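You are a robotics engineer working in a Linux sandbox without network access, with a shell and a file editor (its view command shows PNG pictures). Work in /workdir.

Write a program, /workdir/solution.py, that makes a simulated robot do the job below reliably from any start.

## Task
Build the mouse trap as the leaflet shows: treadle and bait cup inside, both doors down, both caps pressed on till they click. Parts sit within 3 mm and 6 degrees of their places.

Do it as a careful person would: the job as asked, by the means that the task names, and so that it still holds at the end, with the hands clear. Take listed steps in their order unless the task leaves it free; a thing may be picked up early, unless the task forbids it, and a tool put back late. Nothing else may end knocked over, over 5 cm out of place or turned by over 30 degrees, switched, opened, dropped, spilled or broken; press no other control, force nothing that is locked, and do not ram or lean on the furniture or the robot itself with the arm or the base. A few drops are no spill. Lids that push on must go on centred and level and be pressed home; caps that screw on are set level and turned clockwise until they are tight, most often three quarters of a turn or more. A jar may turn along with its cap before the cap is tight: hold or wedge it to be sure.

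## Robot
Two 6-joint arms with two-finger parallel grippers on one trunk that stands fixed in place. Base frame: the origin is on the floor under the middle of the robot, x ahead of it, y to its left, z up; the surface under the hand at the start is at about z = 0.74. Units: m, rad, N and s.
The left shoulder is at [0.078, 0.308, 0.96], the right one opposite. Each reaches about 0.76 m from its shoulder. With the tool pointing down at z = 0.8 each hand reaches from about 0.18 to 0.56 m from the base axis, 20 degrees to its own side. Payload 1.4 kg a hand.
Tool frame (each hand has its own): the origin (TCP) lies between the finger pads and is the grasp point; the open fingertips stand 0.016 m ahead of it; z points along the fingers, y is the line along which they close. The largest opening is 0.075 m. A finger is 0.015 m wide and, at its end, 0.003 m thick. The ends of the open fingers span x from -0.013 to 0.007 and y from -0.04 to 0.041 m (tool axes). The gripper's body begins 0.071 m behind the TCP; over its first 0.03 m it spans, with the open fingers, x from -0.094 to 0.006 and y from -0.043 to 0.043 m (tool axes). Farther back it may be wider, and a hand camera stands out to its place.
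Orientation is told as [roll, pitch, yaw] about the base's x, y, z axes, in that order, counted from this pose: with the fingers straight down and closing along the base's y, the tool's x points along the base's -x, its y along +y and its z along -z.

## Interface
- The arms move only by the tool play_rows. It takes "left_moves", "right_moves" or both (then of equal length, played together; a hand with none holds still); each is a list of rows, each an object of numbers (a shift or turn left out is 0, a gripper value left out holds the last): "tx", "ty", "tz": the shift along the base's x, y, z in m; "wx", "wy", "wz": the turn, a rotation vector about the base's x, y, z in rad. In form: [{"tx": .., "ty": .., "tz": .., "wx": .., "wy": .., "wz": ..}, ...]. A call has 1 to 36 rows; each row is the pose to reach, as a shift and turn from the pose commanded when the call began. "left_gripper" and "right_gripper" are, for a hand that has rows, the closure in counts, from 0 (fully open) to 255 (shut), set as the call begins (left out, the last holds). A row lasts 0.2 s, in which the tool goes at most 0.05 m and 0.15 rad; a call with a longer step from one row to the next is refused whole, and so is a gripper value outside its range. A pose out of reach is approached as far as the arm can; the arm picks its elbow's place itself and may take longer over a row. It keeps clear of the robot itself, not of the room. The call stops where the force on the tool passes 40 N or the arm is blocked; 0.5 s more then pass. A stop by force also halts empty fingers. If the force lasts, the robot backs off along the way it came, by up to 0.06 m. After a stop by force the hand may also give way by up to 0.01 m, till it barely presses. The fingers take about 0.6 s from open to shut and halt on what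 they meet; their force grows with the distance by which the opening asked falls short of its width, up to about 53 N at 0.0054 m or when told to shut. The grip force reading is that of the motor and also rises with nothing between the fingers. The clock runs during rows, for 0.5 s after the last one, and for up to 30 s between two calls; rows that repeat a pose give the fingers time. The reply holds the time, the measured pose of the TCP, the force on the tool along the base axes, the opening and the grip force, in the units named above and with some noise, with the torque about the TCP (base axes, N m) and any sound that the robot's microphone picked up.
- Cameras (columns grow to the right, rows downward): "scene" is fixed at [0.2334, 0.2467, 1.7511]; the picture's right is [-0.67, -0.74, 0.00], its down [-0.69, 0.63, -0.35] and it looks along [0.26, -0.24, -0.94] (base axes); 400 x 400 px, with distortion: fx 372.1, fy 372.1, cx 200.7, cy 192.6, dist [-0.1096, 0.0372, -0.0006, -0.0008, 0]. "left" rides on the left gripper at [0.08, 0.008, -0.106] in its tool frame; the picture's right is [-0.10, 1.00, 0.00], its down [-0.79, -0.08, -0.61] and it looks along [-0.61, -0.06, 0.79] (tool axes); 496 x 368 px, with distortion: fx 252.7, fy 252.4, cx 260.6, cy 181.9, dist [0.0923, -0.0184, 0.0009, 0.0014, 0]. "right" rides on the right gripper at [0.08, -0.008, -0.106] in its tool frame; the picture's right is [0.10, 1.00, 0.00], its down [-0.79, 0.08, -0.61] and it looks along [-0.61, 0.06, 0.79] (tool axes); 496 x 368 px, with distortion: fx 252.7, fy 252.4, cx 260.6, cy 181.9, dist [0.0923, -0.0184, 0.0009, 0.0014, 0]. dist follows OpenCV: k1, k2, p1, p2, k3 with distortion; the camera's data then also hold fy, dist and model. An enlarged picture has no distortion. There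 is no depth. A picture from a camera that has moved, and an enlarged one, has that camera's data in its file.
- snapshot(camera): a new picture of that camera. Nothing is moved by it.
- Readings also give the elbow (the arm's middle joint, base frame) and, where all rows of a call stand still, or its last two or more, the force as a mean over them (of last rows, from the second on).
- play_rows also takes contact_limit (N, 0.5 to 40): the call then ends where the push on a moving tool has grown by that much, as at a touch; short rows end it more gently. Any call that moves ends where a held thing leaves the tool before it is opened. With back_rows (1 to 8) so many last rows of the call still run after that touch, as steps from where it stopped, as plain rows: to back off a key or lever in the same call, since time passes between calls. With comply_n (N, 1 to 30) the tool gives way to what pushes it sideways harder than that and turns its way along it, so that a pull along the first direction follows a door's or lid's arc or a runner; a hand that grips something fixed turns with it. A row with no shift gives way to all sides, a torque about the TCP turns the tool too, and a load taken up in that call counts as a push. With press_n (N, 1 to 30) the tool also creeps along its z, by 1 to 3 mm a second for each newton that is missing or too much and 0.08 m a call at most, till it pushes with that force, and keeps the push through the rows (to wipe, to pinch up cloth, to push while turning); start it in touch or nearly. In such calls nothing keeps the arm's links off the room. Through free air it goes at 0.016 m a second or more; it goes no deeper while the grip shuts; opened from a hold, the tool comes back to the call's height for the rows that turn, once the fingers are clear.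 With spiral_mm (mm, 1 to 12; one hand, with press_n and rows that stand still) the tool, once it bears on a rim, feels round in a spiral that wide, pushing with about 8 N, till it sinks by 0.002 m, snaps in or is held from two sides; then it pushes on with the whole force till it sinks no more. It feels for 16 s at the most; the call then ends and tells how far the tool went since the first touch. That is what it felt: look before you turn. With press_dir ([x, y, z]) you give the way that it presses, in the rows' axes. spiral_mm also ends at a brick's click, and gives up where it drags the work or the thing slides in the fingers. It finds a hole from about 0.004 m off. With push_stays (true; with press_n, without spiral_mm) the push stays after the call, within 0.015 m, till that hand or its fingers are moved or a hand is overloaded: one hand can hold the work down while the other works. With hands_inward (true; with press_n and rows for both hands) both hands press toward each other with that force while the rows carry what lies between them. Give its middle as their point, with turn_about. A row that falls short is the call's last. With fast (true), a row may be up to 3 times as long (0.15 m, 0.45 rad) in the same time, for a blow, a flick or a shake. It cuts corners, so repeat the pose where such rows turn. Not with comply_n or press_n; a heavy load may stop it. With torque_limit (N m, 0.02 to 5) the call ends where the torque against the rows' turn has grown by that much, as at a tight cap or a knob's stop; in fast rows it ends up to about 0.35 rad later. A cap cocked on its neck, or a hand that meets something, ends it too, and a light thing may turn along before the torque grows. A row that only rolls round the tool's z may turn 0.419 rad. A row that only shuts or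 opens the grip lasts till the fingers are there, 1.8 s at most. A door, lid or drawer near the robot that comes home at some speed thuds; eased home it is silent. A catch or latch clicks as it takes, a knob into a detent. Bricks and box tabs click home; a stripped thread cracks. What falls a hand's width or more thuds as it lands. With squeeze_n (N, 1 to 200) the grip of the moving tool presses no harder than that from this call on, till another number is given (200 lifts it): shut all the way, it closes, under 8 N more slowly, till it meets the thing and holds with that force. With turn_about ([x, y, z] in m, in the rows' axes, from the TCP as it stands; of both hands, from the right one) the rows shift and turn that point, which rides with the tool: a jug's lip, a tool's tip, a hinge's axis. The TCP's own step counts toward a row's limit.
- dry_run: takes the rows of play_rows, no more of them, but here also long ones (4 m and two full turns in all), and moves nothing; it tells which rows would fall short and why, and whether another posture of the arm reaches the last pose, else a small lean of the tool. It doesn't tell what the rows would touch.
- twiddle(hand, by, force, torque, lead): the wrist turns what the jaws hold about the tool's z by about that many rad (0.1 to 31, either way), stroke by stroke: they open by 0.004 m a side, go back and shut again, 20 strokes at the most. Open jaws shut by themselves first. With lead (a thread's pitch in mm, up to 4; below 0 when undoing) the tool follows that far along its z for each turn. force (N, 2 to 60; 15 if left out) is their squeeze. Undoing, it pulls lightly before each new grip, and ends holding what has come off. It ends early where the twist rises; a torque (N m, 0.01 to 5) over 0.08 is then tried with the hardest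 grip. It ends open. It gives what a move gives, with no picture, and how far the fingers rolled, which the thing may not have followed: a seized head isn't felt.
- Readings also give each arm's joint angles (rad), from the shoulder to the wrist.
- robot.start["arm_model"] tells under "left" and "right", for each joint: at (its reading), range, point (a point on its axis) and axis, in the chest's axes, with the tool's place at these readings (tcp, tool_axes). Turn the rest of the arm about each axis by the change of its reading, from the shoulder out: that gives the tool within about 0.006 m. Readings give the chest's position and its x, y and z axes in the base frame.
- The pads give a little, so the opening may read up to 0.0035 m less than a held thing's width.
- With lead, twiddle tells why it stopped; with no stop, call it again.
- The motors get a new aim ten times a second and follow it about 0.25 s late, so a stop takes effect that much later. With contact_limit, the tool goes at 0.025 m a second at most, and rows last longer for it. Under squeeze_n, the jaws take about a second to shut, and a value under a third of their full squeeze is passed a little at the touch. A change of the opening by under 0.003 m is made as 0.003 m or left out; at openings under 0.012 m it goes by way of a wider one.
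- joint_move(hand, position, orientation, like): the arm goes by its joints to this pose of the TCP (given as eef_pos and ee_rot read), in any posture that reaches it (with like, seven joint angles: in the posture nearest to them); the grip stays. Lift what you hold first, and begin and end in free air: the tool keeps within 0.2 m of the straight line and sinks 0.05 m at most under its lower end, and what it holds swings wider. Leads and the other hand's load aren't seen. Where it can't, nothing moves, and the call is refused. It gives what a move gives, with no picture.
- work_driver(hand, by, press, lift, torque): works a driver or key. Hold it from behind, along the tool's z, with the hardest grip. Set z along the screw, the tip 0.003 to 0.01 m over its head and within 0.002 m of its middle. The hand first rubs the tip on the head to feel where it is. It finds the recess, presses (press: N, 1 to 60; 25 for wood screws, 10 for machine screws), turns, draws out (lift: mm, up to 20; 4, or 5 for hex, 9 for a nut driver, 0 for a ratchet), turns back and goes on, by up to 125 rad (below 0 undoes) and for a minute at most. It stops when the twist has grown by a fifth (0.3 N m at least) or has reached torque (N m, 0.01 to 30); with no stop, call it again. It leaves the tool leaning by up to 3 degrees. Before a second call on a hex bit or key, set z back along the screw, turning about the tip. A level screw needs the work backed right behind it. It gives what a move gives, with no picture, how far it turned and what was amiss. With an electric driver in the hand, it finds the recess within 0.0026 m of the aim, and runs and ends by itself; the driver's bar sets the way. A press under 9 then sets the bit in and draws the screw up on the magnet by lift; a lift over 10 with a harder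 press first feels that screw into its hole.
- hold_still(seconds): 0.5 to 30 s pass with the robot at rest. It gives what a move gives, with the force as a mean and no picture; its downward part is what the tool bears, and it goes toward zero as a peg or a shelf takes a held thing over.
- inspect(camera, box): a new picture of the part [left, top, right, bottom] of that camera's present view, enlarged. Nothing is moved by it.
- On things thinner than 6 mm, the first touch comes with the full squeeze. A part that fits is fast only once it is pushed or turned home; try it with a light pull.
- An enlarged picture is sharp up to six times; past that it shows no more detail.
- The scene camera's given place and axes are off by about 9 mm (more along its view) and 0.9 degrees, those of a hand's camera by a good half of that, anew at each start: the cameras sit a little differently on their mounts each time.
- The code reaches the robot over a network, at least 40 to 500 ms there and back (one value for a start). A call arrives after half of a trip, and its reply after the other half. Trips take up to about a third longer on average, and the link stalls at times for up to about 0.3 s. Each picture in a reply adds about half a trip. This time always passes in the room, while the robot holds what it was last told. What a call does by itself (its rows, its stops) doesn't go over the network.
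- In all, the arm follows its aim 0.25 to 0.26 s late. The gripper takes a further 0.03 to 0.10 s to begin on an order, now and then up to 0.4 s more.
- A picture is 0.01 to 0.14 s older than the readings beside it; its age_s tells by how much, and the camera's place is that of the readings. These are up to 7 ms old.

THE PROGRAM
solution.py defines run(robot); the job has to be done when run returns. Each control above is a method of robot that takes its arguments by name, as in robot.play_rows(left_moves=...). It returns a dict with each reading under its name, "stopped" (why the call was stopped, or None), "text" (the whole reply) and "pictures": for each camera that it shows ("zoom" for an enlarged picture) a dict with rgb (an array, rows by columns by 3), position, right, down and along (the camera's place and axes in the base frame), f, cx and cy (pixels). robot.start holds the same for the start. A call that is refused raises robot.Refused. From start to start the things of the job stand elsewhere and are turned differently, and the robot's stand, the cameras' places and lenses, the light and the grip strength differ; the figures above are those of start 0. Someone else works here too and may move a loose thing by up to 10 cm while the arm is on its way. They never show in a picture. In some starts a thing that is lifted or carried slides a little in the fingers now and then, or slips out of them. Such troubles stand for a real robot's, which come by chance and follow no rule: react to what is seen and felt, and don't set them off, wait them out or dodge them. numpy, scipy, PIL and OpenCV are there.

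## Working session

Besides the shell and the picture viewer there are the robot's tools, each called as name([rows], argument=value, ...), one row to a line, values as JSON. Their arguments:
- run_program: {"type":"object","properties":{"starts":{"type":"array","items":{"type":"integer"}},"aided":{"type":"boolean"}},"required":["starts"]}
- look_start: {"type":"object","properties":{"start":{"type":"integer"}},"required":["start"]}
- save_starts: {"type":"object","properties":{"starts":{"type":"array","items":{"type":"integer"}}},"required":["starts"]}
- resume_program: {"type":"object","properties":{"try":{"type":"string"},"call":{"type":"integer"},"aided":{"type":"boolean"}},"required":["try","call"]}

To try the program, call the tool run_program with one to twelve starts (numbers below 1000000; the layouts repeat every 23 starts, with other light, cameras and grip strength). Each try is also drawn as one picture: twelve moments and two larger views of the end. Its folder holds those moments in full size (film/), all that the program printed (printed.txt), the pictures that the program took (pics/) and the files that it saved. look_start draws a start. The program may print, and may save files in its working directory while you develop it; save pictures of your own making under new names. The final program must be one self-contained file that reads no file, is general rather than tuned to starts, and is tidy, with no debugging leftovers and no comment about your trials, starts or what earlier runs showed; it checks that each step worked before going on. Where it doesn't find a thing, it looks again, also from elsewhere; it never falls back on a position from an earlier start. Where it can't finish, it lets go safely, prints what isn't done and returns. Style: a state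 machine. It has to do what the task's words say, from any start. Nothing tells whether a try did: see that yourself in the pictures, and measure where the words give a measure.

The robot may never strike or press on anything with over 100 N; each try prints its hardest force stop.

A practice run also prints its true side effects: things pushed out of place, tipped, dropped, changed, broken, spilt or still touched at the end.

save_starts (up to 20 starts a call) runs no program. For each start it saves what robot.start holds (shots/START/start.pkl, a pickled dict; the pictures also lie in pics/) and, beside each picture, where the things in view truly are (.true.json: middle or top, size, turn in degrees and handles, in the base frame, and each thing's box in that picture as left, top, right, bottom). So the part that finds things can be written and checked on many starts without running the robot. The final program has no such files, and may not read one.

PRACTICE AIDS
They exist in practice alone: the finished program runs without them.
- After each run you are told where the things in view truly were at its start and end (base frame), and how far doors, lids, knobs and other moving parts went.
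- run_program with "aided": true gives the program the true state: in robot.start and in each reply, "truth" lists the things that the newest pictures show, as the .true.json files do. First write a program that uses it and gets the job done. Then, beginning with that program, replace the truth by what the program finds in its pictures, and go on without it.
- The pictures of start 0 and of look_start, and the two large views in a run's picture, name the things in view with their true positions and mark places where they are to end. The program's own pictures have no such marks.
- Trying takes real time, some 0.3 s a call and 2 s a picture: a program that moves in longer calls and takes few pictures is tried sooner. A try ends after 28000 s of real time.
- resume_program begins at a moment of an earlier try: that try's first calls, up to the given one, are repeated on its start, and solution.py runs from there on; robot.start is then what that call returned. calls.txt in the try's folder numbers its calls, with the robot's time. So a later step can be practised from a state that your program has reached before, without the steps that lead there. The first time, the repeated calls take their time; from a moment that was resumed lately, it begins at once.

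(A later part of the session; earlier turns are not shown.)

```bash
cd /workdir; cat src/d_rig.py src/e_kinds.py
```

```text
# ---------------------------------------------------------------- calibration

def camera_mount(name):
    s = SIDE[name]
    u, _, vt = np.linalg.svd([[-0.0975 * s, -0.787, -0.6092], [0.9952, -0.0771 * s, -0.0596 * s], [0, -0.6121, 0.7908]])
    return pose(u @ vt, (0.08, 0.008 * s, -0.106))


class Calibration:
    """A Kalman filter over each arm's joint offsets, sag and camera mount, the scene camera and the board."""
    ARM, SCENE, BOARD = {"left": 0, "right": 18}, slice(36, 42), slice(42, 48)
    PLAY = np.array([2.5, 1.5, 1.5, 2.0, 2.0, 2.0]) * 1e-3

    def __init__(self, scene):
        arm = np.r_[[0.04] * 6, 0, 0.002, 0.003, 0.006, 0.015, 0, 4 * MM, 4 * MM, 6 * MM, [0.5 * DEG] * 3]
        self.P = np.diag(np.r_[arm, arm, 7 * MM, 7 * MM, 12 * MM, [0.8 * DEG] * 3, np.zeros(6)] ** 2)
        self.x = np.zeros(48)
        self.x[[7, 8, 9, 10]] = self.x[[25, 26, 27, 28]] = 0.001, 0.003, 0.008, 0.025
        self.given = {"scene": scene, "board": np.eye(4), **{name: camera_mount(name) for name in SIDE}}

    def offsets(self, name):
        return self.x[self.ARM[name]:][:6]

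    def error(self, name, q):
        return self.offsets(name) + self.x[self.ARM[name]:][6:12] * gravity_load(name, q)

    def mount(self, name):
        return self.given[name] @ exp6(self.x[self.ARM[name]:][12:18])

    def scene(self):
        return self.given["scene"] @ exp6(self.x[self.SCENE])

    def board(self):
        return self.given["board"] @ exp6(self.x[self.BOARD])

    def set_board(self, T, doubt):
        self.given["board"] = T
        self.x[self.BOARD] = self.P[self.BOARD] = self.P[:, self.BOARD] = 0
        self.loosen_board(doubt)

    def loosen_board(self, doubt):
        self.P[self.BOARD, self.BOARD] += np.diag(np.array([1, 1, 0, 0, 0, 8]) * doubt) ** 2

    def expect(self, measure, name=None):
        """A pose that follows from the state, how it changes with the state, and its covariance."""
        T, J = measure(), np.zeros((6, 48))
        for k in np.flatnonzero(np.diag(self.P)):
            self.x[k] += 1e-6
            D = inv(T) @ measure()
            self.x[k] -= 1e-6
            J[:, k] = D[[0, 1, 2, 2, 0, 1], [3, 3, 3, 1, 2, 0]] / 1e-6
        S = J @ self.P @ J.T + np.linalg.inv(belief(0.15, 0.05))
        if name:
            play = J[:, self.ARM[name]:][:, :6] * self.PLAY
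            S += play @ play.T
        return T, J, S

    def absorb(self, expected, match):
        """Takes in a fit that was made with the expected pose and covariance as its prior."""
        T, J, S = expected
        gain = self.P @ J.T @ np.linalg.inv(S)
        self.x += gain @ log6(inv(T) @ match.T)
        self.P -= gain @ (S - np.linalg.inv(match.information)) @ gain.T
        self.P = (self.P + self.P.T) / 2


# ---------------------------------------------------------------- one arm

OPEN = 0.075
PAD = shift(-1.5 * MM, 0, 8 * MM)
REST = np.array([0, -0.5, 2.1, 1.25, np.pi / 2, 0])


def in_fingers(hold, mm, degrees):
    """Prior for a held thing: the pads fix it, but for a shift in their plane and a turn in it."""
    to_pad = carried(inv(PAD) @ hold)
    return to_pad.T @ belief((mm, 0.3, mm), (1.5, degrees, 1.5)) @ to_pad


class Trouble(Exception):
    """Something keeps the present step from going on."""


class Hand:
    """An arm with its gripper and camera.

    q and aim are the joint angles as read and as commanded, and lag is how far the one trails the other. load is
    the thing in the fingers, hold its pose in the tool frame, and held the mean and prior for measuring that pose.
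    """

    def __init__(self, robot, name, calibration):
        self.robot, self.name, self.calibration = robot, name, calibration
        self.lens = View(robot.start["pictures"][name])
        self.read(robot.start)
        self.aim, self.lag = self.q.copy(), np.zeros(6)
        self.load = self.hold = self.held = None

    def read(self, reply):
        self.q = np.delete(reply[self.name + "_joint angles"], 2)
        self.width = reply[self.name + "_width"]
        self.text = reply.get("text", "")

    def joints(self):
        return self.q + self.calibration.error(self.name, self.q)

    def tool(self):
        return forward(self.name, self.joints())

    def mount(self):
        return self.calibration.mount(self.name)

    def camera(self):
        return self.tool() @ self.mount()

    def command(self, q):
        """What to command for the joints to come to stand at q."""
        return q - self.calibration.error(self.name, q - self.calibration.error(self.name, q)) + self.lag

    def allows(self, q):
        return within_limits(q, 0.1, 0.75) & within_limits(q - self.calibration.offsets(self.name), 0.1, 0.6)

    def strain(self, T):
        """How awkward tool poses are for this arm; infinite where it cannot take them."""
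        q = inverse(self.name, T)
        cost = ((np.maximum(1.3 - q[..., 2], 0) / 0.55) ** 2 + 0.5 * (q[..., 3] / 1.45) ** 8
                + 0.5 * (q[..., 4] - np.pi / 2) ** 2 + 0.7 * (q[..., 5] / 1.95) ** 6)
        return np.where(self.allows(q), cost, np.inf)

    def play(self, aims, **options):
        """Commands the joint angles one row after the other; tells whether all rows were played."""
        for k in range(0, len(aims), 36):
            start, rows = forward(self.name, self.aim), []
            for T in forward(self.name, np.array(aims[k:k + 36])):
                step = np.r_[T[:3, 3] - start[:3, 3], Rotation.from_matrix(T[:3, :3] @ start[:3, :3].T).as_rotvec()]
                rows.append(dict(zip(("tx", "ty", "tz", "wx", "wy", "wz"), step.tolist())))
            reply = self.robot.play_rows(**{self.name + "_moves": rows}, **options)
            self.read(reply)
            self.aim = self.q.copy() if reply["stopped"] else np.array(aims[k:k + 36][-1])
            if reply["stopped"]:
                return False
        return True

    def steps(self, aims, stride, start=None):
        """The way through these commanded joint angles, cut into rows that go no farther than stride."""
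        if not np.isfinite(aims).all():
            raise Trouble("a pose is out of reach")
        rows = [self.aim if start is None else start]
        for aim in aims:
            way = forward(self.name, np.linspace(rows[-1], aim, 7))
            longest = max(max(d / stride, a / min(0.12, 5 * stride)) for d, a in map(gap, way, way[1:]))
            rows += list(np.linspace(rows[-1], aim, int(6 * longest) + 2)[1:])
        return rows[1:]

    def follow(self, way, stride, onward=(), **options):
        """Goes along a way of joint angles at that stride, then briskly along the onward ones."""
        rows = self.steps([self.command(q) for q in way], stride)
        return self.play(rows + self.steps([self.command(q) for q in onward], 0.02, rows[-1]), **options)

    def travel(self, way, stride, onward=()):
        if not self.follow(way, stride, onward):
            raise Trouble("the arm was stopped")

    def line(self, T):
        """Joint angles along the straight way from the present tool pose to T."""
        start = self.tool()
        shares = np.linspace(0, 1, int(gap(start, T)[0] / (10 * MM)) + 2)[1:]
        return [inverse(self.name, blend(start, T, share)) for share in shares]

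    def settle(self, T, via=()):
        """Comes to T from a little above, each joint always from the same side, so that friction acts alike."""
        q = inverse(self.name, T)
        up = 3 * (q - inverse(self.name, shift(z=-5 * MM) @ T))
        back, aim = np.where(np.abs(up) > 0.016, up, np.where(up < -0.003, -0.016, 0.016)), self.command(q)
        rows = self.steps([self.command(one) for one in via] + [aim + back], 0.015)
        if not self.play(rows + [aim + back * k / 3 for k in (3, 2, 1, 0)]):
            raise Trouble("the arm was stopped")
        self.lag = self.aim - self.q

    def lower(self, T, limit):
        """Goes straight to T, but not against more than limit newtons; returns how far above T it ends."""
        for _ in range(2):
            free = self.follow(self.line(T), 0.005, contact_limit=limit)
            height = self.tool()[2, 3] - T[2, 3]
            if free or height < 3.5 * MM:
                break
        if free and height > 1.2 * MM:
            self.push(min(height, 4 * MM), limit)
        return self.tool()[2, 3] - T[2, 3]

    def push(self, depth, limit):
        """Commands the tool that much farther down."""
        lower = inverse(self.name, shift(z=-depth) @ forward(self.name, self.aim))
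        return self.play(self.steps([lower], 0.002), contact_limit=limit)

    def relax(self):
        """Takes back the part of the command that only presses on something."""
        self.play(self.steps([self.q + self.lag / 2], 0.003))

    def grip(self, width, squeeze=200):
        counts = round(255 * (1 - np.clip(width, 0, OPEN) / OPEN))
        self.play([self.aim] * 7, squeeze_n=squeeze, **{self.name + "_gripper": counts})

    def take(self, thing, hold):
        self.load, self.hold, self.held = thing, hold, (hold, in_fingers(hold, 1.2, 2.5))
        thing.stand, thing.quality = None, 0.0

    def picture(self, points=None, margin=0):
        """A picture that frames these world points with a margin in pixels, or else the whole view."""
        size = self.lens.size
        middle, span = size / 2, size
        if points is not None:
            uv = np.clip(self.lens.pixels(apply(inv(self.camera()), points)), 0, size)
            span = size * np.clip(((np.ptp(uv, axis=0) + 2 * margin) / size).max(), 0.42, 1)
            middle = np.clip((uv.min(0) + uv.max(0)) / 2, span / 2, size - span / 2)
        box = np.r_[middle - span / 2, middle + span / 2].round().astype(int).tolist()
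        return View(self.robot.inspect(camera=self.name, box=box)["pictures"]["zoom"])


# ---------------------------------------------------------------- the things of the job

LEANS = (-36, -15, 0, 12, 24, 36, 46, 54, 62)


class Grip:
    """A way to hold a spot of that width. G is the tool's pose in the thing's frame; cost tells how awkward it is.

    after is the grip that it becomes when the closing fingers turn the thing into line with them.
    """

    def __init__(self, G, width, cost=0.0, after=None):
        self.G, self.width, self.cost, self.after = G, width, cost, after or self


def grips(point, yaws, width, cost=0.0, leans=LEANS):
    """Grips from above. point is (x, y, height of the fingertips); lengths in mm, angles in degrees."""
    found = []
    for yaw in yaws:
        for lean in leans:
            G = tool_pose(np.array(point) * MM, yaw * DEG, lean * DEG) @ inv(PAD)
            tips = apply(G, gripper_shape(0).corners[0])[:, 2].min()
            found.append(Grip(shift(z=point[2] * MM - tips) @ G, width * MM, cost + ((lean - 8) / 40) ** 2))
    return found


def skewed(straight, tilts=(), twists=(), follows=True):
    """These grips and, for more reach, the same tilted sideways or twisted about the upright by so many degrees."""
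    found = list(straight)
    for grip in straight:
        frame = flat(*(grip.G @ PAD)[:3, 3], np.arctan2(-grip.G[0, 1], grip.G[1, 1]))
        for axis, angle in [(0, tilt) for tilt in tilts] + [(2, twist) for twist in twists]:
            found += [Grip(frame @ turn(axis, sign * angle * DEG) @ inv(frame) @ grip.G, grip.width,
                           grip.cost + 0.8 + angle / 30, grip if follows or axis else None) for sign in (-1, 1)]
    return found


@lru_cache(maxsize=None)
def snug(shape, grip):
    """The least opening at which the gripper comes straight up off a thing that it holds by this grip."""
    for opening in np.arange(grip.width + 2 * MM, OPEN, 3 * MM):
        if all(apart(gripper_shape(opening), shift(z=dz) @ grip.G, shape, np.eye(4), 0) for dz in (0, 0.007, 0.016)):
            return opening - 2 * MM
    return np.inf


class Look:
    """Redness, blueness and lightness against the table's, their spread, and the solids that have this colour.

    A highlight takes the colour up to the share gloss of the way to white.
    """

    def __init__(self, colour, spread, gloss=0.0, solids=slice(None)):
        self.colour, self.spread, self.gloss, self.solids = np.float32(colour), np.float32(spread), gloss, solids


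class Kind:
    """A sort of thing. It is the same folds times in a turn, and its origin rests that many mm above the table."""

    def __init__(self, name, shape, count=0, folds=1, look=None, holds=(), rest=0.0, squeeze=200, berth=4.0):
        self.name, self.shape, self.count, self.folds, self.look, self.grips = name, shape, count, folds, look, holds
        self.rest, self.squeeze, self.berth = TABLE_Z + rest * MM, squeeze, berth * MM
        self.turns, self.round = turn(2, np.arange(folds) * 2 * np.pi / folds), folds > 2
        self.patch = shape.corners[look.solids] if look else None


FRAME = Kind("robot's frame", frame_shape())
RACK = Kind("door rack", rack_shape())
LEAFLET = Kind("leaflet", leaflet_shape(), 1, 1, Look((-0.2, 0.22, 0.6), (0.06, 0.1, 0.25), 0, slice(1)), berth=15)
BOARD = Kind("board", board_shape(), 1, 1, Look((-0.08, -0.03, 0.44), (0.06, 0.09, 0.15), 0.5, slice(1)),
             [grip for y in (-POST_Y, POST_Y) for grip in grips((0, y, 42), range(0, 360, 30), 6, 0, (5, 30, 50))],
             rest=BOARD_TOP, berth=2.5)
DOOR = Kind("door", door_shape(), 2, 2, Look((0.72, 0.1, -0.15), (0.2, 0.2, 0.35), 0.4, slice(1, 2)),
            grips((0, 0, 86), [90], 12) + grips((0, 0, 86), [0], 39.2, 0.2), rest=6)
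GUIDE = Kind("guide", guide_shape(), 2, 2, Look((-0.8, -0.13, -0.5), (0.13, 0.15, 0.3), 0.8),
             skewed(grips((0, 0, 57), [90], 16) + grips((0, -22, 57), [90], 16, 0.5, LEANS[-3:]), [12], [25, 40]))
TREADLE = Kind("treadle", treadle_shape(), 1, 1, Look((-0.09, -0.7, 0.3), (0.1, 0.22, 0.3), 0.4, slice(2)),
               skewed(grips((1, 0, 10), [0, 180], 4) + grips((1, 0, 17), [0, 180], 4, 0.3, LEANS[-3:]), [], [25])
               + grips((1, 0, 10), [90, 270], 22, 0.3) + grips((1, 0, 17), [90, 270], 22, 0.6, LEANS[-3:]))
CUP = Kind("cup", cup_shape(), 1, 24, Look((-0.5, 0.7, -0.4), (0.16, 0.18, 0.35), 0.4),
           grips((0, 0, 10), [0], 24), squeeze=20)
TUNNEL = Kind("tunnel", tunnel_shape(), 1, 2, Look((-0.19, 0.19, 0.04), (0.07, 0.08, 0.2), 0.3),
              skewed([grip for x in (-52, -35, -18, 18, 35) for grip in grips((x, 0, 36), [0], 56, (x / 60) ** 2)], [9, 17]))
HANDLE = Kind("handle", handle_shape(), 1, 2, Look((-0.25, 0.26, 0.25), (0.07, 0.09, 0.25), 1, slice(1)),
              skewed(grips((0, 0, 21), [90], 12.9), [20, 35, 50], [25], follows=False) + grips((0, 0, 13), [0], 47.9, 0.6))
CAP = Kind("cap", cap_shape(), 2, 24, Look((-0.17, 0.19, -0.8), (0.08, 0.1, 0.3), 0.3), grips((0, 0, 2.5), [0], 15))
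PARTS = DOOR, GUIDE, TREADLE, CUP, TUNNEL, HANDLE, CAP


class Seat:
    """A part's place on the board, in mm. The part is lined up gate mm above it, just clear of what it meets."""

    def __init__(self, kind, place, gate):
        self.kind, self.T, self.gate = kind, shift(*np.array(place) * MM), gate * MM


LEAFLET_STEPS = ([Seat(TREADLE, (FORK_X - AXLE_X, 0, 0), 12.5), Seat(CUP, (RING_X, 0, 0), 10.5)]
                 + [Seat(GUIDE, (x, 0, 0), 14.5) for x in (-GUIDE_X, GUIDE_X)]
                 + [Seat(TUNNEL, (0, 0, 0), GUIDE_TOP + 3.5)]
                 + [Seat(DOOR, (x, 0, 0), GUIDE_TOP + 3.5) for x in (-GUIDE_X, GUIDE_X)]
                 + [Seat(HANDLE, (0, 0, TUNNEL_TOP), POST_TOP - TUNNEL_TOP + 3.5)]
                 + [Seat(CAP, (0, y, TUNNEL_TOP + PLATE_TOP), 13.5) for y in (-POST_Y, POST_Y)])


class Thing:
    """A thing at world pose T. stand is the rack that holds it, and quality tells how well it last fitted."""

    def __init__(self, kind, T):
        self.kind, self.shape, self.T, self.stand, self.quality = kind, kind.shape, T, None, 0.0
```

```bash
cd /workdir; sed -n 178,235p src/b_shape.py; cat src/f_find.py src/g_world.py
```

```text
def treadle_shape():
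    s = Shape(2.0, YELLOW)
    s.box((-26, 26), (-19, 19), (4, 5.5))
    s.box((-10, 12), (-2, 2), (5.5, 28), 0.6)
    s.box((20, 25), (-10, 10), (0, 4), weight=0)
    s.cue = GREY
    s.lathe((AXLE_X, -22, 2), Y, [(2, 0), (2, 44)])
    return s.done()


def cup_shape():
    s = Shape(2.0, GREY)
    s.lathe((0, 0, 0), Z, [(11, 0), (12, 1.2), (12, 23.8)])
    s.circle((0, 0, 23.8), Z, 9.9)
    return s.done()


def guide_shape():
    s = Shape(3.0, GREEN)
    for b in (-1, 1):
        s.box((-8, 8), (b * 32.2, b * 36.4), (0, GUIDE_TOP))
        s.box((-8, 8), (b * 36.4, b * 52), (0, 9.6))
        s.circle((0, b * 44, 9.6), Z, 3.4)
        s.box((b * 4.2, b * 8), (-26.2, 26.2), (57.8, GUIDE_TOP))
        for a in (-1, 1):
            s.box((a * 4.2, a * 8), (b * 26.2, b * 32.2), (0, GUIDE_TOP))
    return s.done()


def tunnel_shape():
    s = Shape(3.0, GREY)
    x, y, z, r = 68.8, 26.7, 58.3, 1.1
    s.box((-70, 70), (-28, 28), (56.8, TUNNEL_TOP), weight=0)
    for b in (-1, 1):
        s.box((-70, 70), (b * 25.3, b * 28), (0, TUNNEL_TOP), weight=0)
        s.rod((3 - x, b * y, z - 0.3), (x - 3, b * y, z - 0.3), r, 0.5)
        s.rod((3 - x, b * y, r), (x - 3, b * y, r), r, 0.5)
        s.rod((b * x, 3 - y, z), (b * x, y - 3, z), r, 2)
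        for a in (-1, 1):
            s.rod((a * x, b * y, 3), (a * x, b * y, z - 3), r, 1.2)
    s.step = MESH
    for k in np.arange(-10, 11):
        s.wire((k * MESH, -2.5 * MESH, 58.55), (k * MESH, 2.5 * MESH, 58.55), X)
    for k in np.arange(-2.5, 3):
        s.wire((-10 * MESH, k * MESH, 58.55), (10 * MESH, k * MESH, 58.55), Y)
    return s.done(depth=1.3)


def door_shape():
    s = Shape(3.0, GREY)
    s.box((-1.05, 1.05), (-31, 31), (0, 88))
    s.cue = RED
    s.box((-5.95, 5.95), (-19.7, 19.7), (86.6, 102), 1.3)
    return s.done()


def handle_shape():


# ---------------------------------------------------------------- finding things

WOOD_SPREAD, WHITE = np.float32([0.06, 0.065, 0.28]), np.float32([-0.24, 0.27, 0.75])


def commonest_brown(colours):
    colours = colours[::len(colours) // 4000 + 1]
    trials = colours[::len(colours) // 80 + 1]
    alike = np.linalg.norm((trials[:, None] - colours) / WOOD_SPREAD, axis=2) < 1.2
    best = np.argmax(alike.sum(1) * np.clip(trials[:, 0] / 0.15, 0.05, 1))
    return np.median(colours[np.linalg.norm((colours - trials[best]) / WOOD_SPREAD, axis=1) < 2], axis=0)


class Table:
    """The rectangle round all of the table top that was seen. Its own x points away from the robot."""

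    def __init__(self):
        self.start_anew()

    def start_anew(self):
        self.cells = np.zeros((0, 2), np.float32)

    def take_in(self, view, camera):
        x, y = np.mgrid[0:1.2:0.005, -1:1:0.005]
        points = apply(inv(camera), np.dstack([x, y, np.full(x.shape, TABLE_Z)]))
        uv = view.pixels(points)
        colours, seen = sample(view.tints(1.0), uv), view.shows(uv) & (points[..., 2] > 0)
        wood = commonest_brown(colours[seen & (x > 0.25) & (np.hypot(x, y) < 0.8)])
        top = np.uint8(seen & (np.linalg.norm((colours - wood) / WOOD_SPREAD, axis=2) < 2.8))
        top = cv2.morphologyEx(top, cv2.MORPH_OPEN, np.ones((7, 7)))
        _, labels, stats, _ = cv2.connectedComponentsWithStats(cv2.dilate(top, np.ones((9, 9))))
        self.include(np.dstack([x, y])[(labels == 1 + np.argmax(stats[1:, 4])) & (top > 0)])

    def include(self, cells):
        self.cells = cv2.convexHull(np.float32(np.vstack([self.cells, cells])))[:, 0]
        yaws = np.arange(-90, 90) * DEG
        spans = np.ptp(self.cells @ [np.cos(yaws), np.sin(yaws)], axis=0)
        self.T = turn(2, yaws[np.argmin(spans * np.roll(spans, 90) + 0.01 * spans)])
        self.low, self.high = (self.cells @ self.T[:2, :2]).min(0), (self.cells @ self.T[:2, :2]).max(0)

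    def inside(self, points):
        """How far points lie within the front edge, and within the other three, where walls stand."""
        u, v = np.moveaxis(points[..., :2] @ self.T[:2, :2], -1, 0)
        return u - self.low[0], np.minimum(self.high[0] - u, np.minimum(v - self.low[1], self.high[1] - v))


def on_table(T, mm, degrees, slack=1.5):
    """Prior for a thing at world pose T that may be elsewhere on the table, but hardly above it or tilted."""
    upright = carried(pose(T[:3, :3]))
    return upright.T @ belief((mm, mm, slack), (0.4 * slack, 0.4 * slack, degrees)) @ upright


class Sight:
    """A view of the table from a camera whose pose is known, to be searched for things."""

    def __init__(self, view, camera, table, known=()):
        self.view, self.camera, self.back, self.table = view, camera, inv(camera), table
        self.covered, self.screens, self.maps = view.blind.copy(), [], {}
        for thing in known:
            self.cover(thing.shape, thing.T)
        uv = np.dstack(np.meshgrid(*(np.arange(0, n, 4) for n in view.size)))
        ground = self.ground(uv, TABLE_Z)
        top = (np.minimum(*table.inside(ground)) > 0) & (self.covered[::4, ::4] == 0)
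        self.wood = commonest_brown(view.tints(1.0)[::4, ::4][top]) if top.sum() > 50 else None
        self.scale = view.f / np.median(apply(self.back, ground[top])[:, 2]) if top.any() else view.f
        over = [np.minimum(*table.inside(self.ground(uv, TABLE_Z + z))) > -0.02 for z in (0, 0.09)]
        self.over = cv2.resize(np.uint8(over[0] | over[1]), view.size.tolist(), interpolation=cv2.INTER_NEAREST)

    def ground(self, uv, z):
        """Where the rays of these pixels come down to height z."""
        rays = self.view.rays(uv) @ self.camera[:3, :3].T
        return self.camera[:3, 3] + rays * (z - self.camera[2, 3]) / np.minimum(rays[..., 2:], -1e-3)

    def cover(self, shape, T):
        self.covered |= cv2.dilate(silhouette(self.view, shape.corners, self.back @ T), np.ones((3, 3)))
        self.screens.append((shape, self.back @ T, 0.5 * MM))

    def evidence(self, kind, gloss):
        """For each pixel: near 1 for the kind's colour, near -1 for the table's, 0 where something covers it."""
        if (kind, gloss) not in self.maps:
            colours = self.view.tints(round(2.5 * MM * self.scale) + 1 if kind is TUNNEL else 1.0) - self.wood
            off, shine = ((colour - kind.look.colour) / kind.look.spread for colour in (colours, WHITE))
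            if gloss:
                off -= np.clip(cv2.transform(off, shine[None]) / (shine @ shine), 0, gloss)[..., None] * shine
            own, wood = (np.exp(-0.5 * cv2.transform(d * d, np.ones((1, 3)))) for d in (off, colours / WOOD_SPREAD))
            self.maps[kind, gloss] = (own - wood - 0.004) / (own + wood + 0.012) * (kind is LEAFLET or self.over)
        return self.maps[kind, gloss] * (1 - self.covered)

    def shade(self, kind, T, evidence, reach):
        """Slides the kind's coloured patch over the evidence; returns its best score and the pose there."""
        C = apply(self.back @ T, np.vstack(kind.patch))
        uv = self.view.pixels(C)
        if C[:, 2].min() < 0.03 or np.ptp(uv, axis=0).max() > 2 * self.view.size[0]:
            return 0.0, T
        step = int(np.ptp(uv, axis=0).max() / 60) + 1
        low, size = uv.min(0).astype(int) - 3 * step, (np.ptp(uv, axis=0).astype(int) // step + 7) * step
        reach = (int(reach) // step + 1) * step
        mask, around = (cv2.resize(np.float32(image), None, fx=1 / step, fy=1 / step, interpolation=cv2.INTER_AREA)
                        for image in (silhouette(self.view, kind.patch, self.back @ T, low, size),
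                                      window(evidence, low - reach, low + size + reach)))
        rim = cv2.dilate(mask, np.ones((7, 7))) - cv2.dilate(mask, np.ones((3, 3)))
        score = (cv2.matchTemplate(around, mask / (mask.sum() + 1), cv2.TM_CCORR)
                 - cv2.matchTemplate(np.maximum(around, 0), 0.7 * rim / (rim.sum() + 1), cv2.TM_CCORR))
        _, best, _, at = cv2.minMaxLoc(score)
        return best, self.moved(T, apply(self.camera, C.mean(0)), step * np.array(at) - reach)

    def moved(self, T, point, offset):
        """Pose T slid over the table so that a point of it moves by offset in the picture."""
        return shift(*(self.ground(self.view.pixels(apply(self.back, point)) + offset, point[2]) - point)) @ T

    def spots(self, kind, evidence):
        """Patches of the kind's colour over the table, likeliest first: where they lie and their size in pixels."""
        corners, found = np.vstack(kind.patch), []
        _, _, stats, centres = cv2.connectedComponentsWithStats(cv2.dilate(np.uint8(evidence > 0.4), np.ones((3, 3))))
        for (x, y, w, h, area), centre in zip(stats[1:], centres[1:]):
            if area < 25:
                continue
            place = self.ground(centre, kind.rest + corners[:, 2].mean())
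            full = np.sort(np.ptp(corners, axis=0))[1:].prod() * (self.view.f / apply(self.back, place)[2]) ** 2
            if min(self.table.inside(place)) > -0.04 and area > 0.08 * full:
                mass = np.maximum(evidence[y:y + h, x:x + w], 0).sum()
                found.append((min(mass / full, 1) / max(area / full / 3, 1), place, max(w, h)))
        return [spot[1:] for spot in sorted(found, key=lambda spot: -spot[0])[:6]]

    def judge(self, kind, T, evidence):
        """Lays the kind's edges on the picture near pose T; returns how well edges and colour agree, and the pose."""
        view, shape = self.view, kind.shape
        offset, _ = slide(view, shape, self.back @ T, (3 * MM + 0.04 * shape.size) * self.scale + 2, self.screens, 1.5)
        T = self.moved(T, apply(T, shape.points.mean(0)), offset)
        match = fit([view], shape, self.back @ T, on_table(T, 5, 1 if kind.round else 6), self.screens, (4, 2.5, 1.5))
        T = self.camera @ match.T
        colour = self.shade(kind, T, evidence, 0)[0]
        return (match.quality * min(1, match.count / 12) + 0.5 * colour) * (colour > 0.1), T

    def guesses(self, kind, place, extent, evidence):
        """The poses in which the kind's patch covers a spot best."""
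        yaws = [0] if kind.round else np.arange(0, 360 / kind.folds, 10) * DEG
        if kind is LEAFLET:
            yaws = yaw_of(self.table.T) + np.arange(-130, -40, 10) * DEG
        reach, middle = max(extent / 2, 0.3 * kind.shape.size * self.scale), np.vstack(kind.patch).mean(0)
        tried = [self.shade(kind, flat(*place[:2], kind.rest, yaw) @ shift(*-middle[:2]), evidence, reach)
                 for yaw in yaws]
        scores = np.array([score for score, _ in tried])
        peaks = (scores >= np.maximum(np.roll(scores, 1), np.roll(scores, -1))) & (scores > max(0.08, scores.max() / 2))
        return [self.shade(kind, tried[k][1], evidence, reach / 3)[1] for k in np.argsort(-scores) if peaks[k]][:4]

    def bare(self, thing):
        """Whether the bare table shows where this thing should be."""
        kind = thing.kind
        if self.wood is None:
            return False
        evidence, T = self.evidence(kind, kind.look.gloss), thing.T
        return self.shade(kind, T, evidence, 0)[0] < -0.5 and self.shade(kind, T, evidence, 8 * MM * self.scale)[0] < 0

    def search(self, kind):
        """The pose of the likeliest thing of this kind that is not yet covered, or None."""
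        best = 0.76, None
        for gloss in sorted({0, kind.look.gloss}) if self.wood is not None else ():
            evidence = self.evidence(kind, gloss)
            for place, extent in self.spots(kind, evidence):
                judged = [self.judge(kind, T, evidence) for T in self.guesses(kind, place, extent, evidence)]
                best = max([best] + judged, key=lambda one: one[0])
                if best[0] > 1.0:
                    return best[1]
        return best[1]


def blind_arm(view, camera, name, q):
    """Marks where an arm stands in another camera's view."""
    gripper = silhouette(view, gripper_shape(OPEN).corners, inv(camera) @ forward(name, q))
    view.blind |= cv2.dilate(gripper, np.ones((15, 15)))
    for centre, radius in zip(apply(inv(camera), balls(name, q)), RADII[:ARM_BALLS]):
        if centre[2] > radius:
            size = radius * view.f * np.linalg.norm(centre) / centre[2] ** 2
            cv2.circle(view.blind, np.rint(view.pixels(centre)).astype(int).tolist(), int(size), 1, -1)


# ---------------------------------------------------------------- what stands where

SAFE_Z = TABLE_Z + 0.11
TUCKED = np.array([-0.15, 1.75, 1.2])
BARE_HAND = [(gripper_shape(OPEN), np.eye(4))]


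def lowest(shape, T):
    return (shape.hull @ T[2, :3]).min() + T[2, 3]


def arms_apart(name, q, other, other_q):
    distances = np.linalg.norm(balls(name, q)[..., None, :] - balls(other, other_q), axis=-1)
    return (distances - RADII - RADII[:, None]).min() > 0.025


class World:
    """The table and all that is known to stand on it.

    built maps each filled seat to its part's pose on the board, whose shape takes the part in. ghosts are
    sightings that proved false.
    """

    def __init__(self):
        self.table, self.frame, self.board = Table(), Thing(FRAME, np.eye(4)), None
        self.things, self.built, self.ghosts = [self.frame], {}, []

    def of(self, *kinds):
        return [thing for thing in self.things if thing.kind in kinds]

    def open_seats(self):
        return [seat for seat in LEAFLET_STEPS if seat not in self.built]

    def missing(self):
        """The kinds of the parts that are still needed and not found, once for each part."""
        wanted = [seat.kind for seat in self.open_seats()]
        return [kind for kind in PARTS for _ in range(wanted.count(kind) - len(self.of(kind)))]

    def add(self, kind, T):
        thing = Thing(kind, T)
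        self.things.append(thing)
        if kind is DOOR:
            thing.stand = self.add(RACK, T)
        if kind in PARTS:
            self.table.include(T[:2, 3] + 0.08 * unit(T[:2, 3]))
        return thing

    def move(self, thing, T):
        for one in filter(None, (thing, thing.stand)):
            one.T = T

    def forget(self, thing):
        self.things = [one for one in self.things if one not in (thing, thing.stand)]

    def assembly(self, without=None):
        parts = [(seat.kind.shape, T) for seat, T in self.built.items() if seat is not without]
        return joined([(BOARD.shape, np.eye(4))] + parts)

    def build_in(self, thing, seat, local):
        self.forget(thing)
        self.built[seat] = local
        self.board.shape = self.assembly()

    def in_way(self, name, q, bodies, skip=(), margin=0.0):
        """The things that the arm at q comes too near to. bodies are (shape, pose in the tool frame), gripper first.

        The table and the walls count as the robot's frame, which cannot be moved either.
        """
        tool, centres, radii = forward(name, q), balls(name, q)[:ARM_BALLS], RADII[:ARM_BALLS] + margin
        bodies = [(shape, tool @ at) for shape, at in bodies]
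        corners = np.vstack([apply(T, shape.hull) for shape, T in bodies])
        if (corners[:, 2].min() < TABLE_Z + margin or apply(tool, bodies[0][0].corners[-1])[:, 2].min() < TABLE_Z + 0.008
                or self.table.inside(corners)[1].min() < 0.02 + margin or (self.table.inside(centres)[1] < radii).any()):
            return [self.frame]
        return [thing for thing in self.things if thing not in skip and (
            any(not apart(shape, T, thing.shape, thing.T, margin + thing.kind.berth) for shape, T in bodies)
            or thing is not self.frame and (thing.shape.distance(apply(inv(thing.T), centres)) < radii).any())]

    def route(self, hand, goal, other):
        """Joint angles to pass on a clear way from the arm's present ones to the goal, or None."""
        start, name = hand.joints(), hand.name
        bodies = [(gripper_shape(hand.width), np.eye(4))] + ([(hand.load.shape, hand.hold)] if hand.load else [])
        skip, floor = [hand.load], SAFE_Z + 0.04 if self.missing() else SAFE_Z - 0.025
        ends = [forward(name, q) for q in (start, goal)]
        floor = min([floor] + [lowest(shape, T @ at) - 0.005 for shape, at in bodies for T in ends])

        close = set(self.in_way(name, start, bodies, skip))

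        def clear(q):
            T = forward(name, q)
            gone, left = (np.linalg.norm(T[:3, 3] - end[:3, 3]) for end in ends)
            hit = set(self.in_way(name, q, bodies, skip, min(0.016, 0.2 * min(gone, left) - 0.003)))
            return (min(lowest(shape, T @ at) for shape, at in bodies) > floor
                    and arms_apart(name, q, other.name, other.joints()) and not (hit - close if gone < 0.06 else hit))

        for share in (0, 0.1, 0.2, 0.4, 0.7, 1):
            way = np.array([start, start, goal, goal])
            way[1:3, 1:4] += share * (TUCKED - way[1:3, 1:4])
            if all(clear(q) for a, b in zip(way, way[1:])
                   for q in np.linspace(a, b, int((np.abs(b - a) * [2, 2, 2, 1, 1, 0.6]).max() / 0.1) + 2)[1:]):
                return way[1:] if share else way[3:]
        return None

    def room(self, shape, poses, others):
        """How far a shape at each of these poses stays from the others and from the table's edges, seen from above."""
        cell, corner = 0.004, np.array([-0.1, -1.0])
        cells = np.dstack(np.mgrid[:325, :500]) * cell + corner
        free = np.uint8(np.minimum(*self.table.inside(cells)) > 0.01)
        for other in others:
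            for corners in other.shape.corners:
                ij = np.int32(np.rint((apply(other.T, corners)[:, :2] - corner) / cell))
                cv2.fillConvexPoly(free, cv2.convexHull(ij[:, ::-1].copy()), 0)
        distance = cv2.distanceTransform(free, cv2.DIST_L2, 5) * cell
        counts = ((shape.high - shape.low) / 0.02).astype(int) + 2
        foot = np.stack(np.meshgrid(*map(np.linspace, shape.low[:2], shape.high[:2], counts[:2]))).reshape(2, -1)
        ij = np.rint((poses[:, :2, :2] @ foot + poses[:, :2, 3:] - corner[:, None]) / cell).astype(int)
        return distance[ij[:, 0].clip(0, 324), ij[:, 1].clip(0, 499)].min(1)
```

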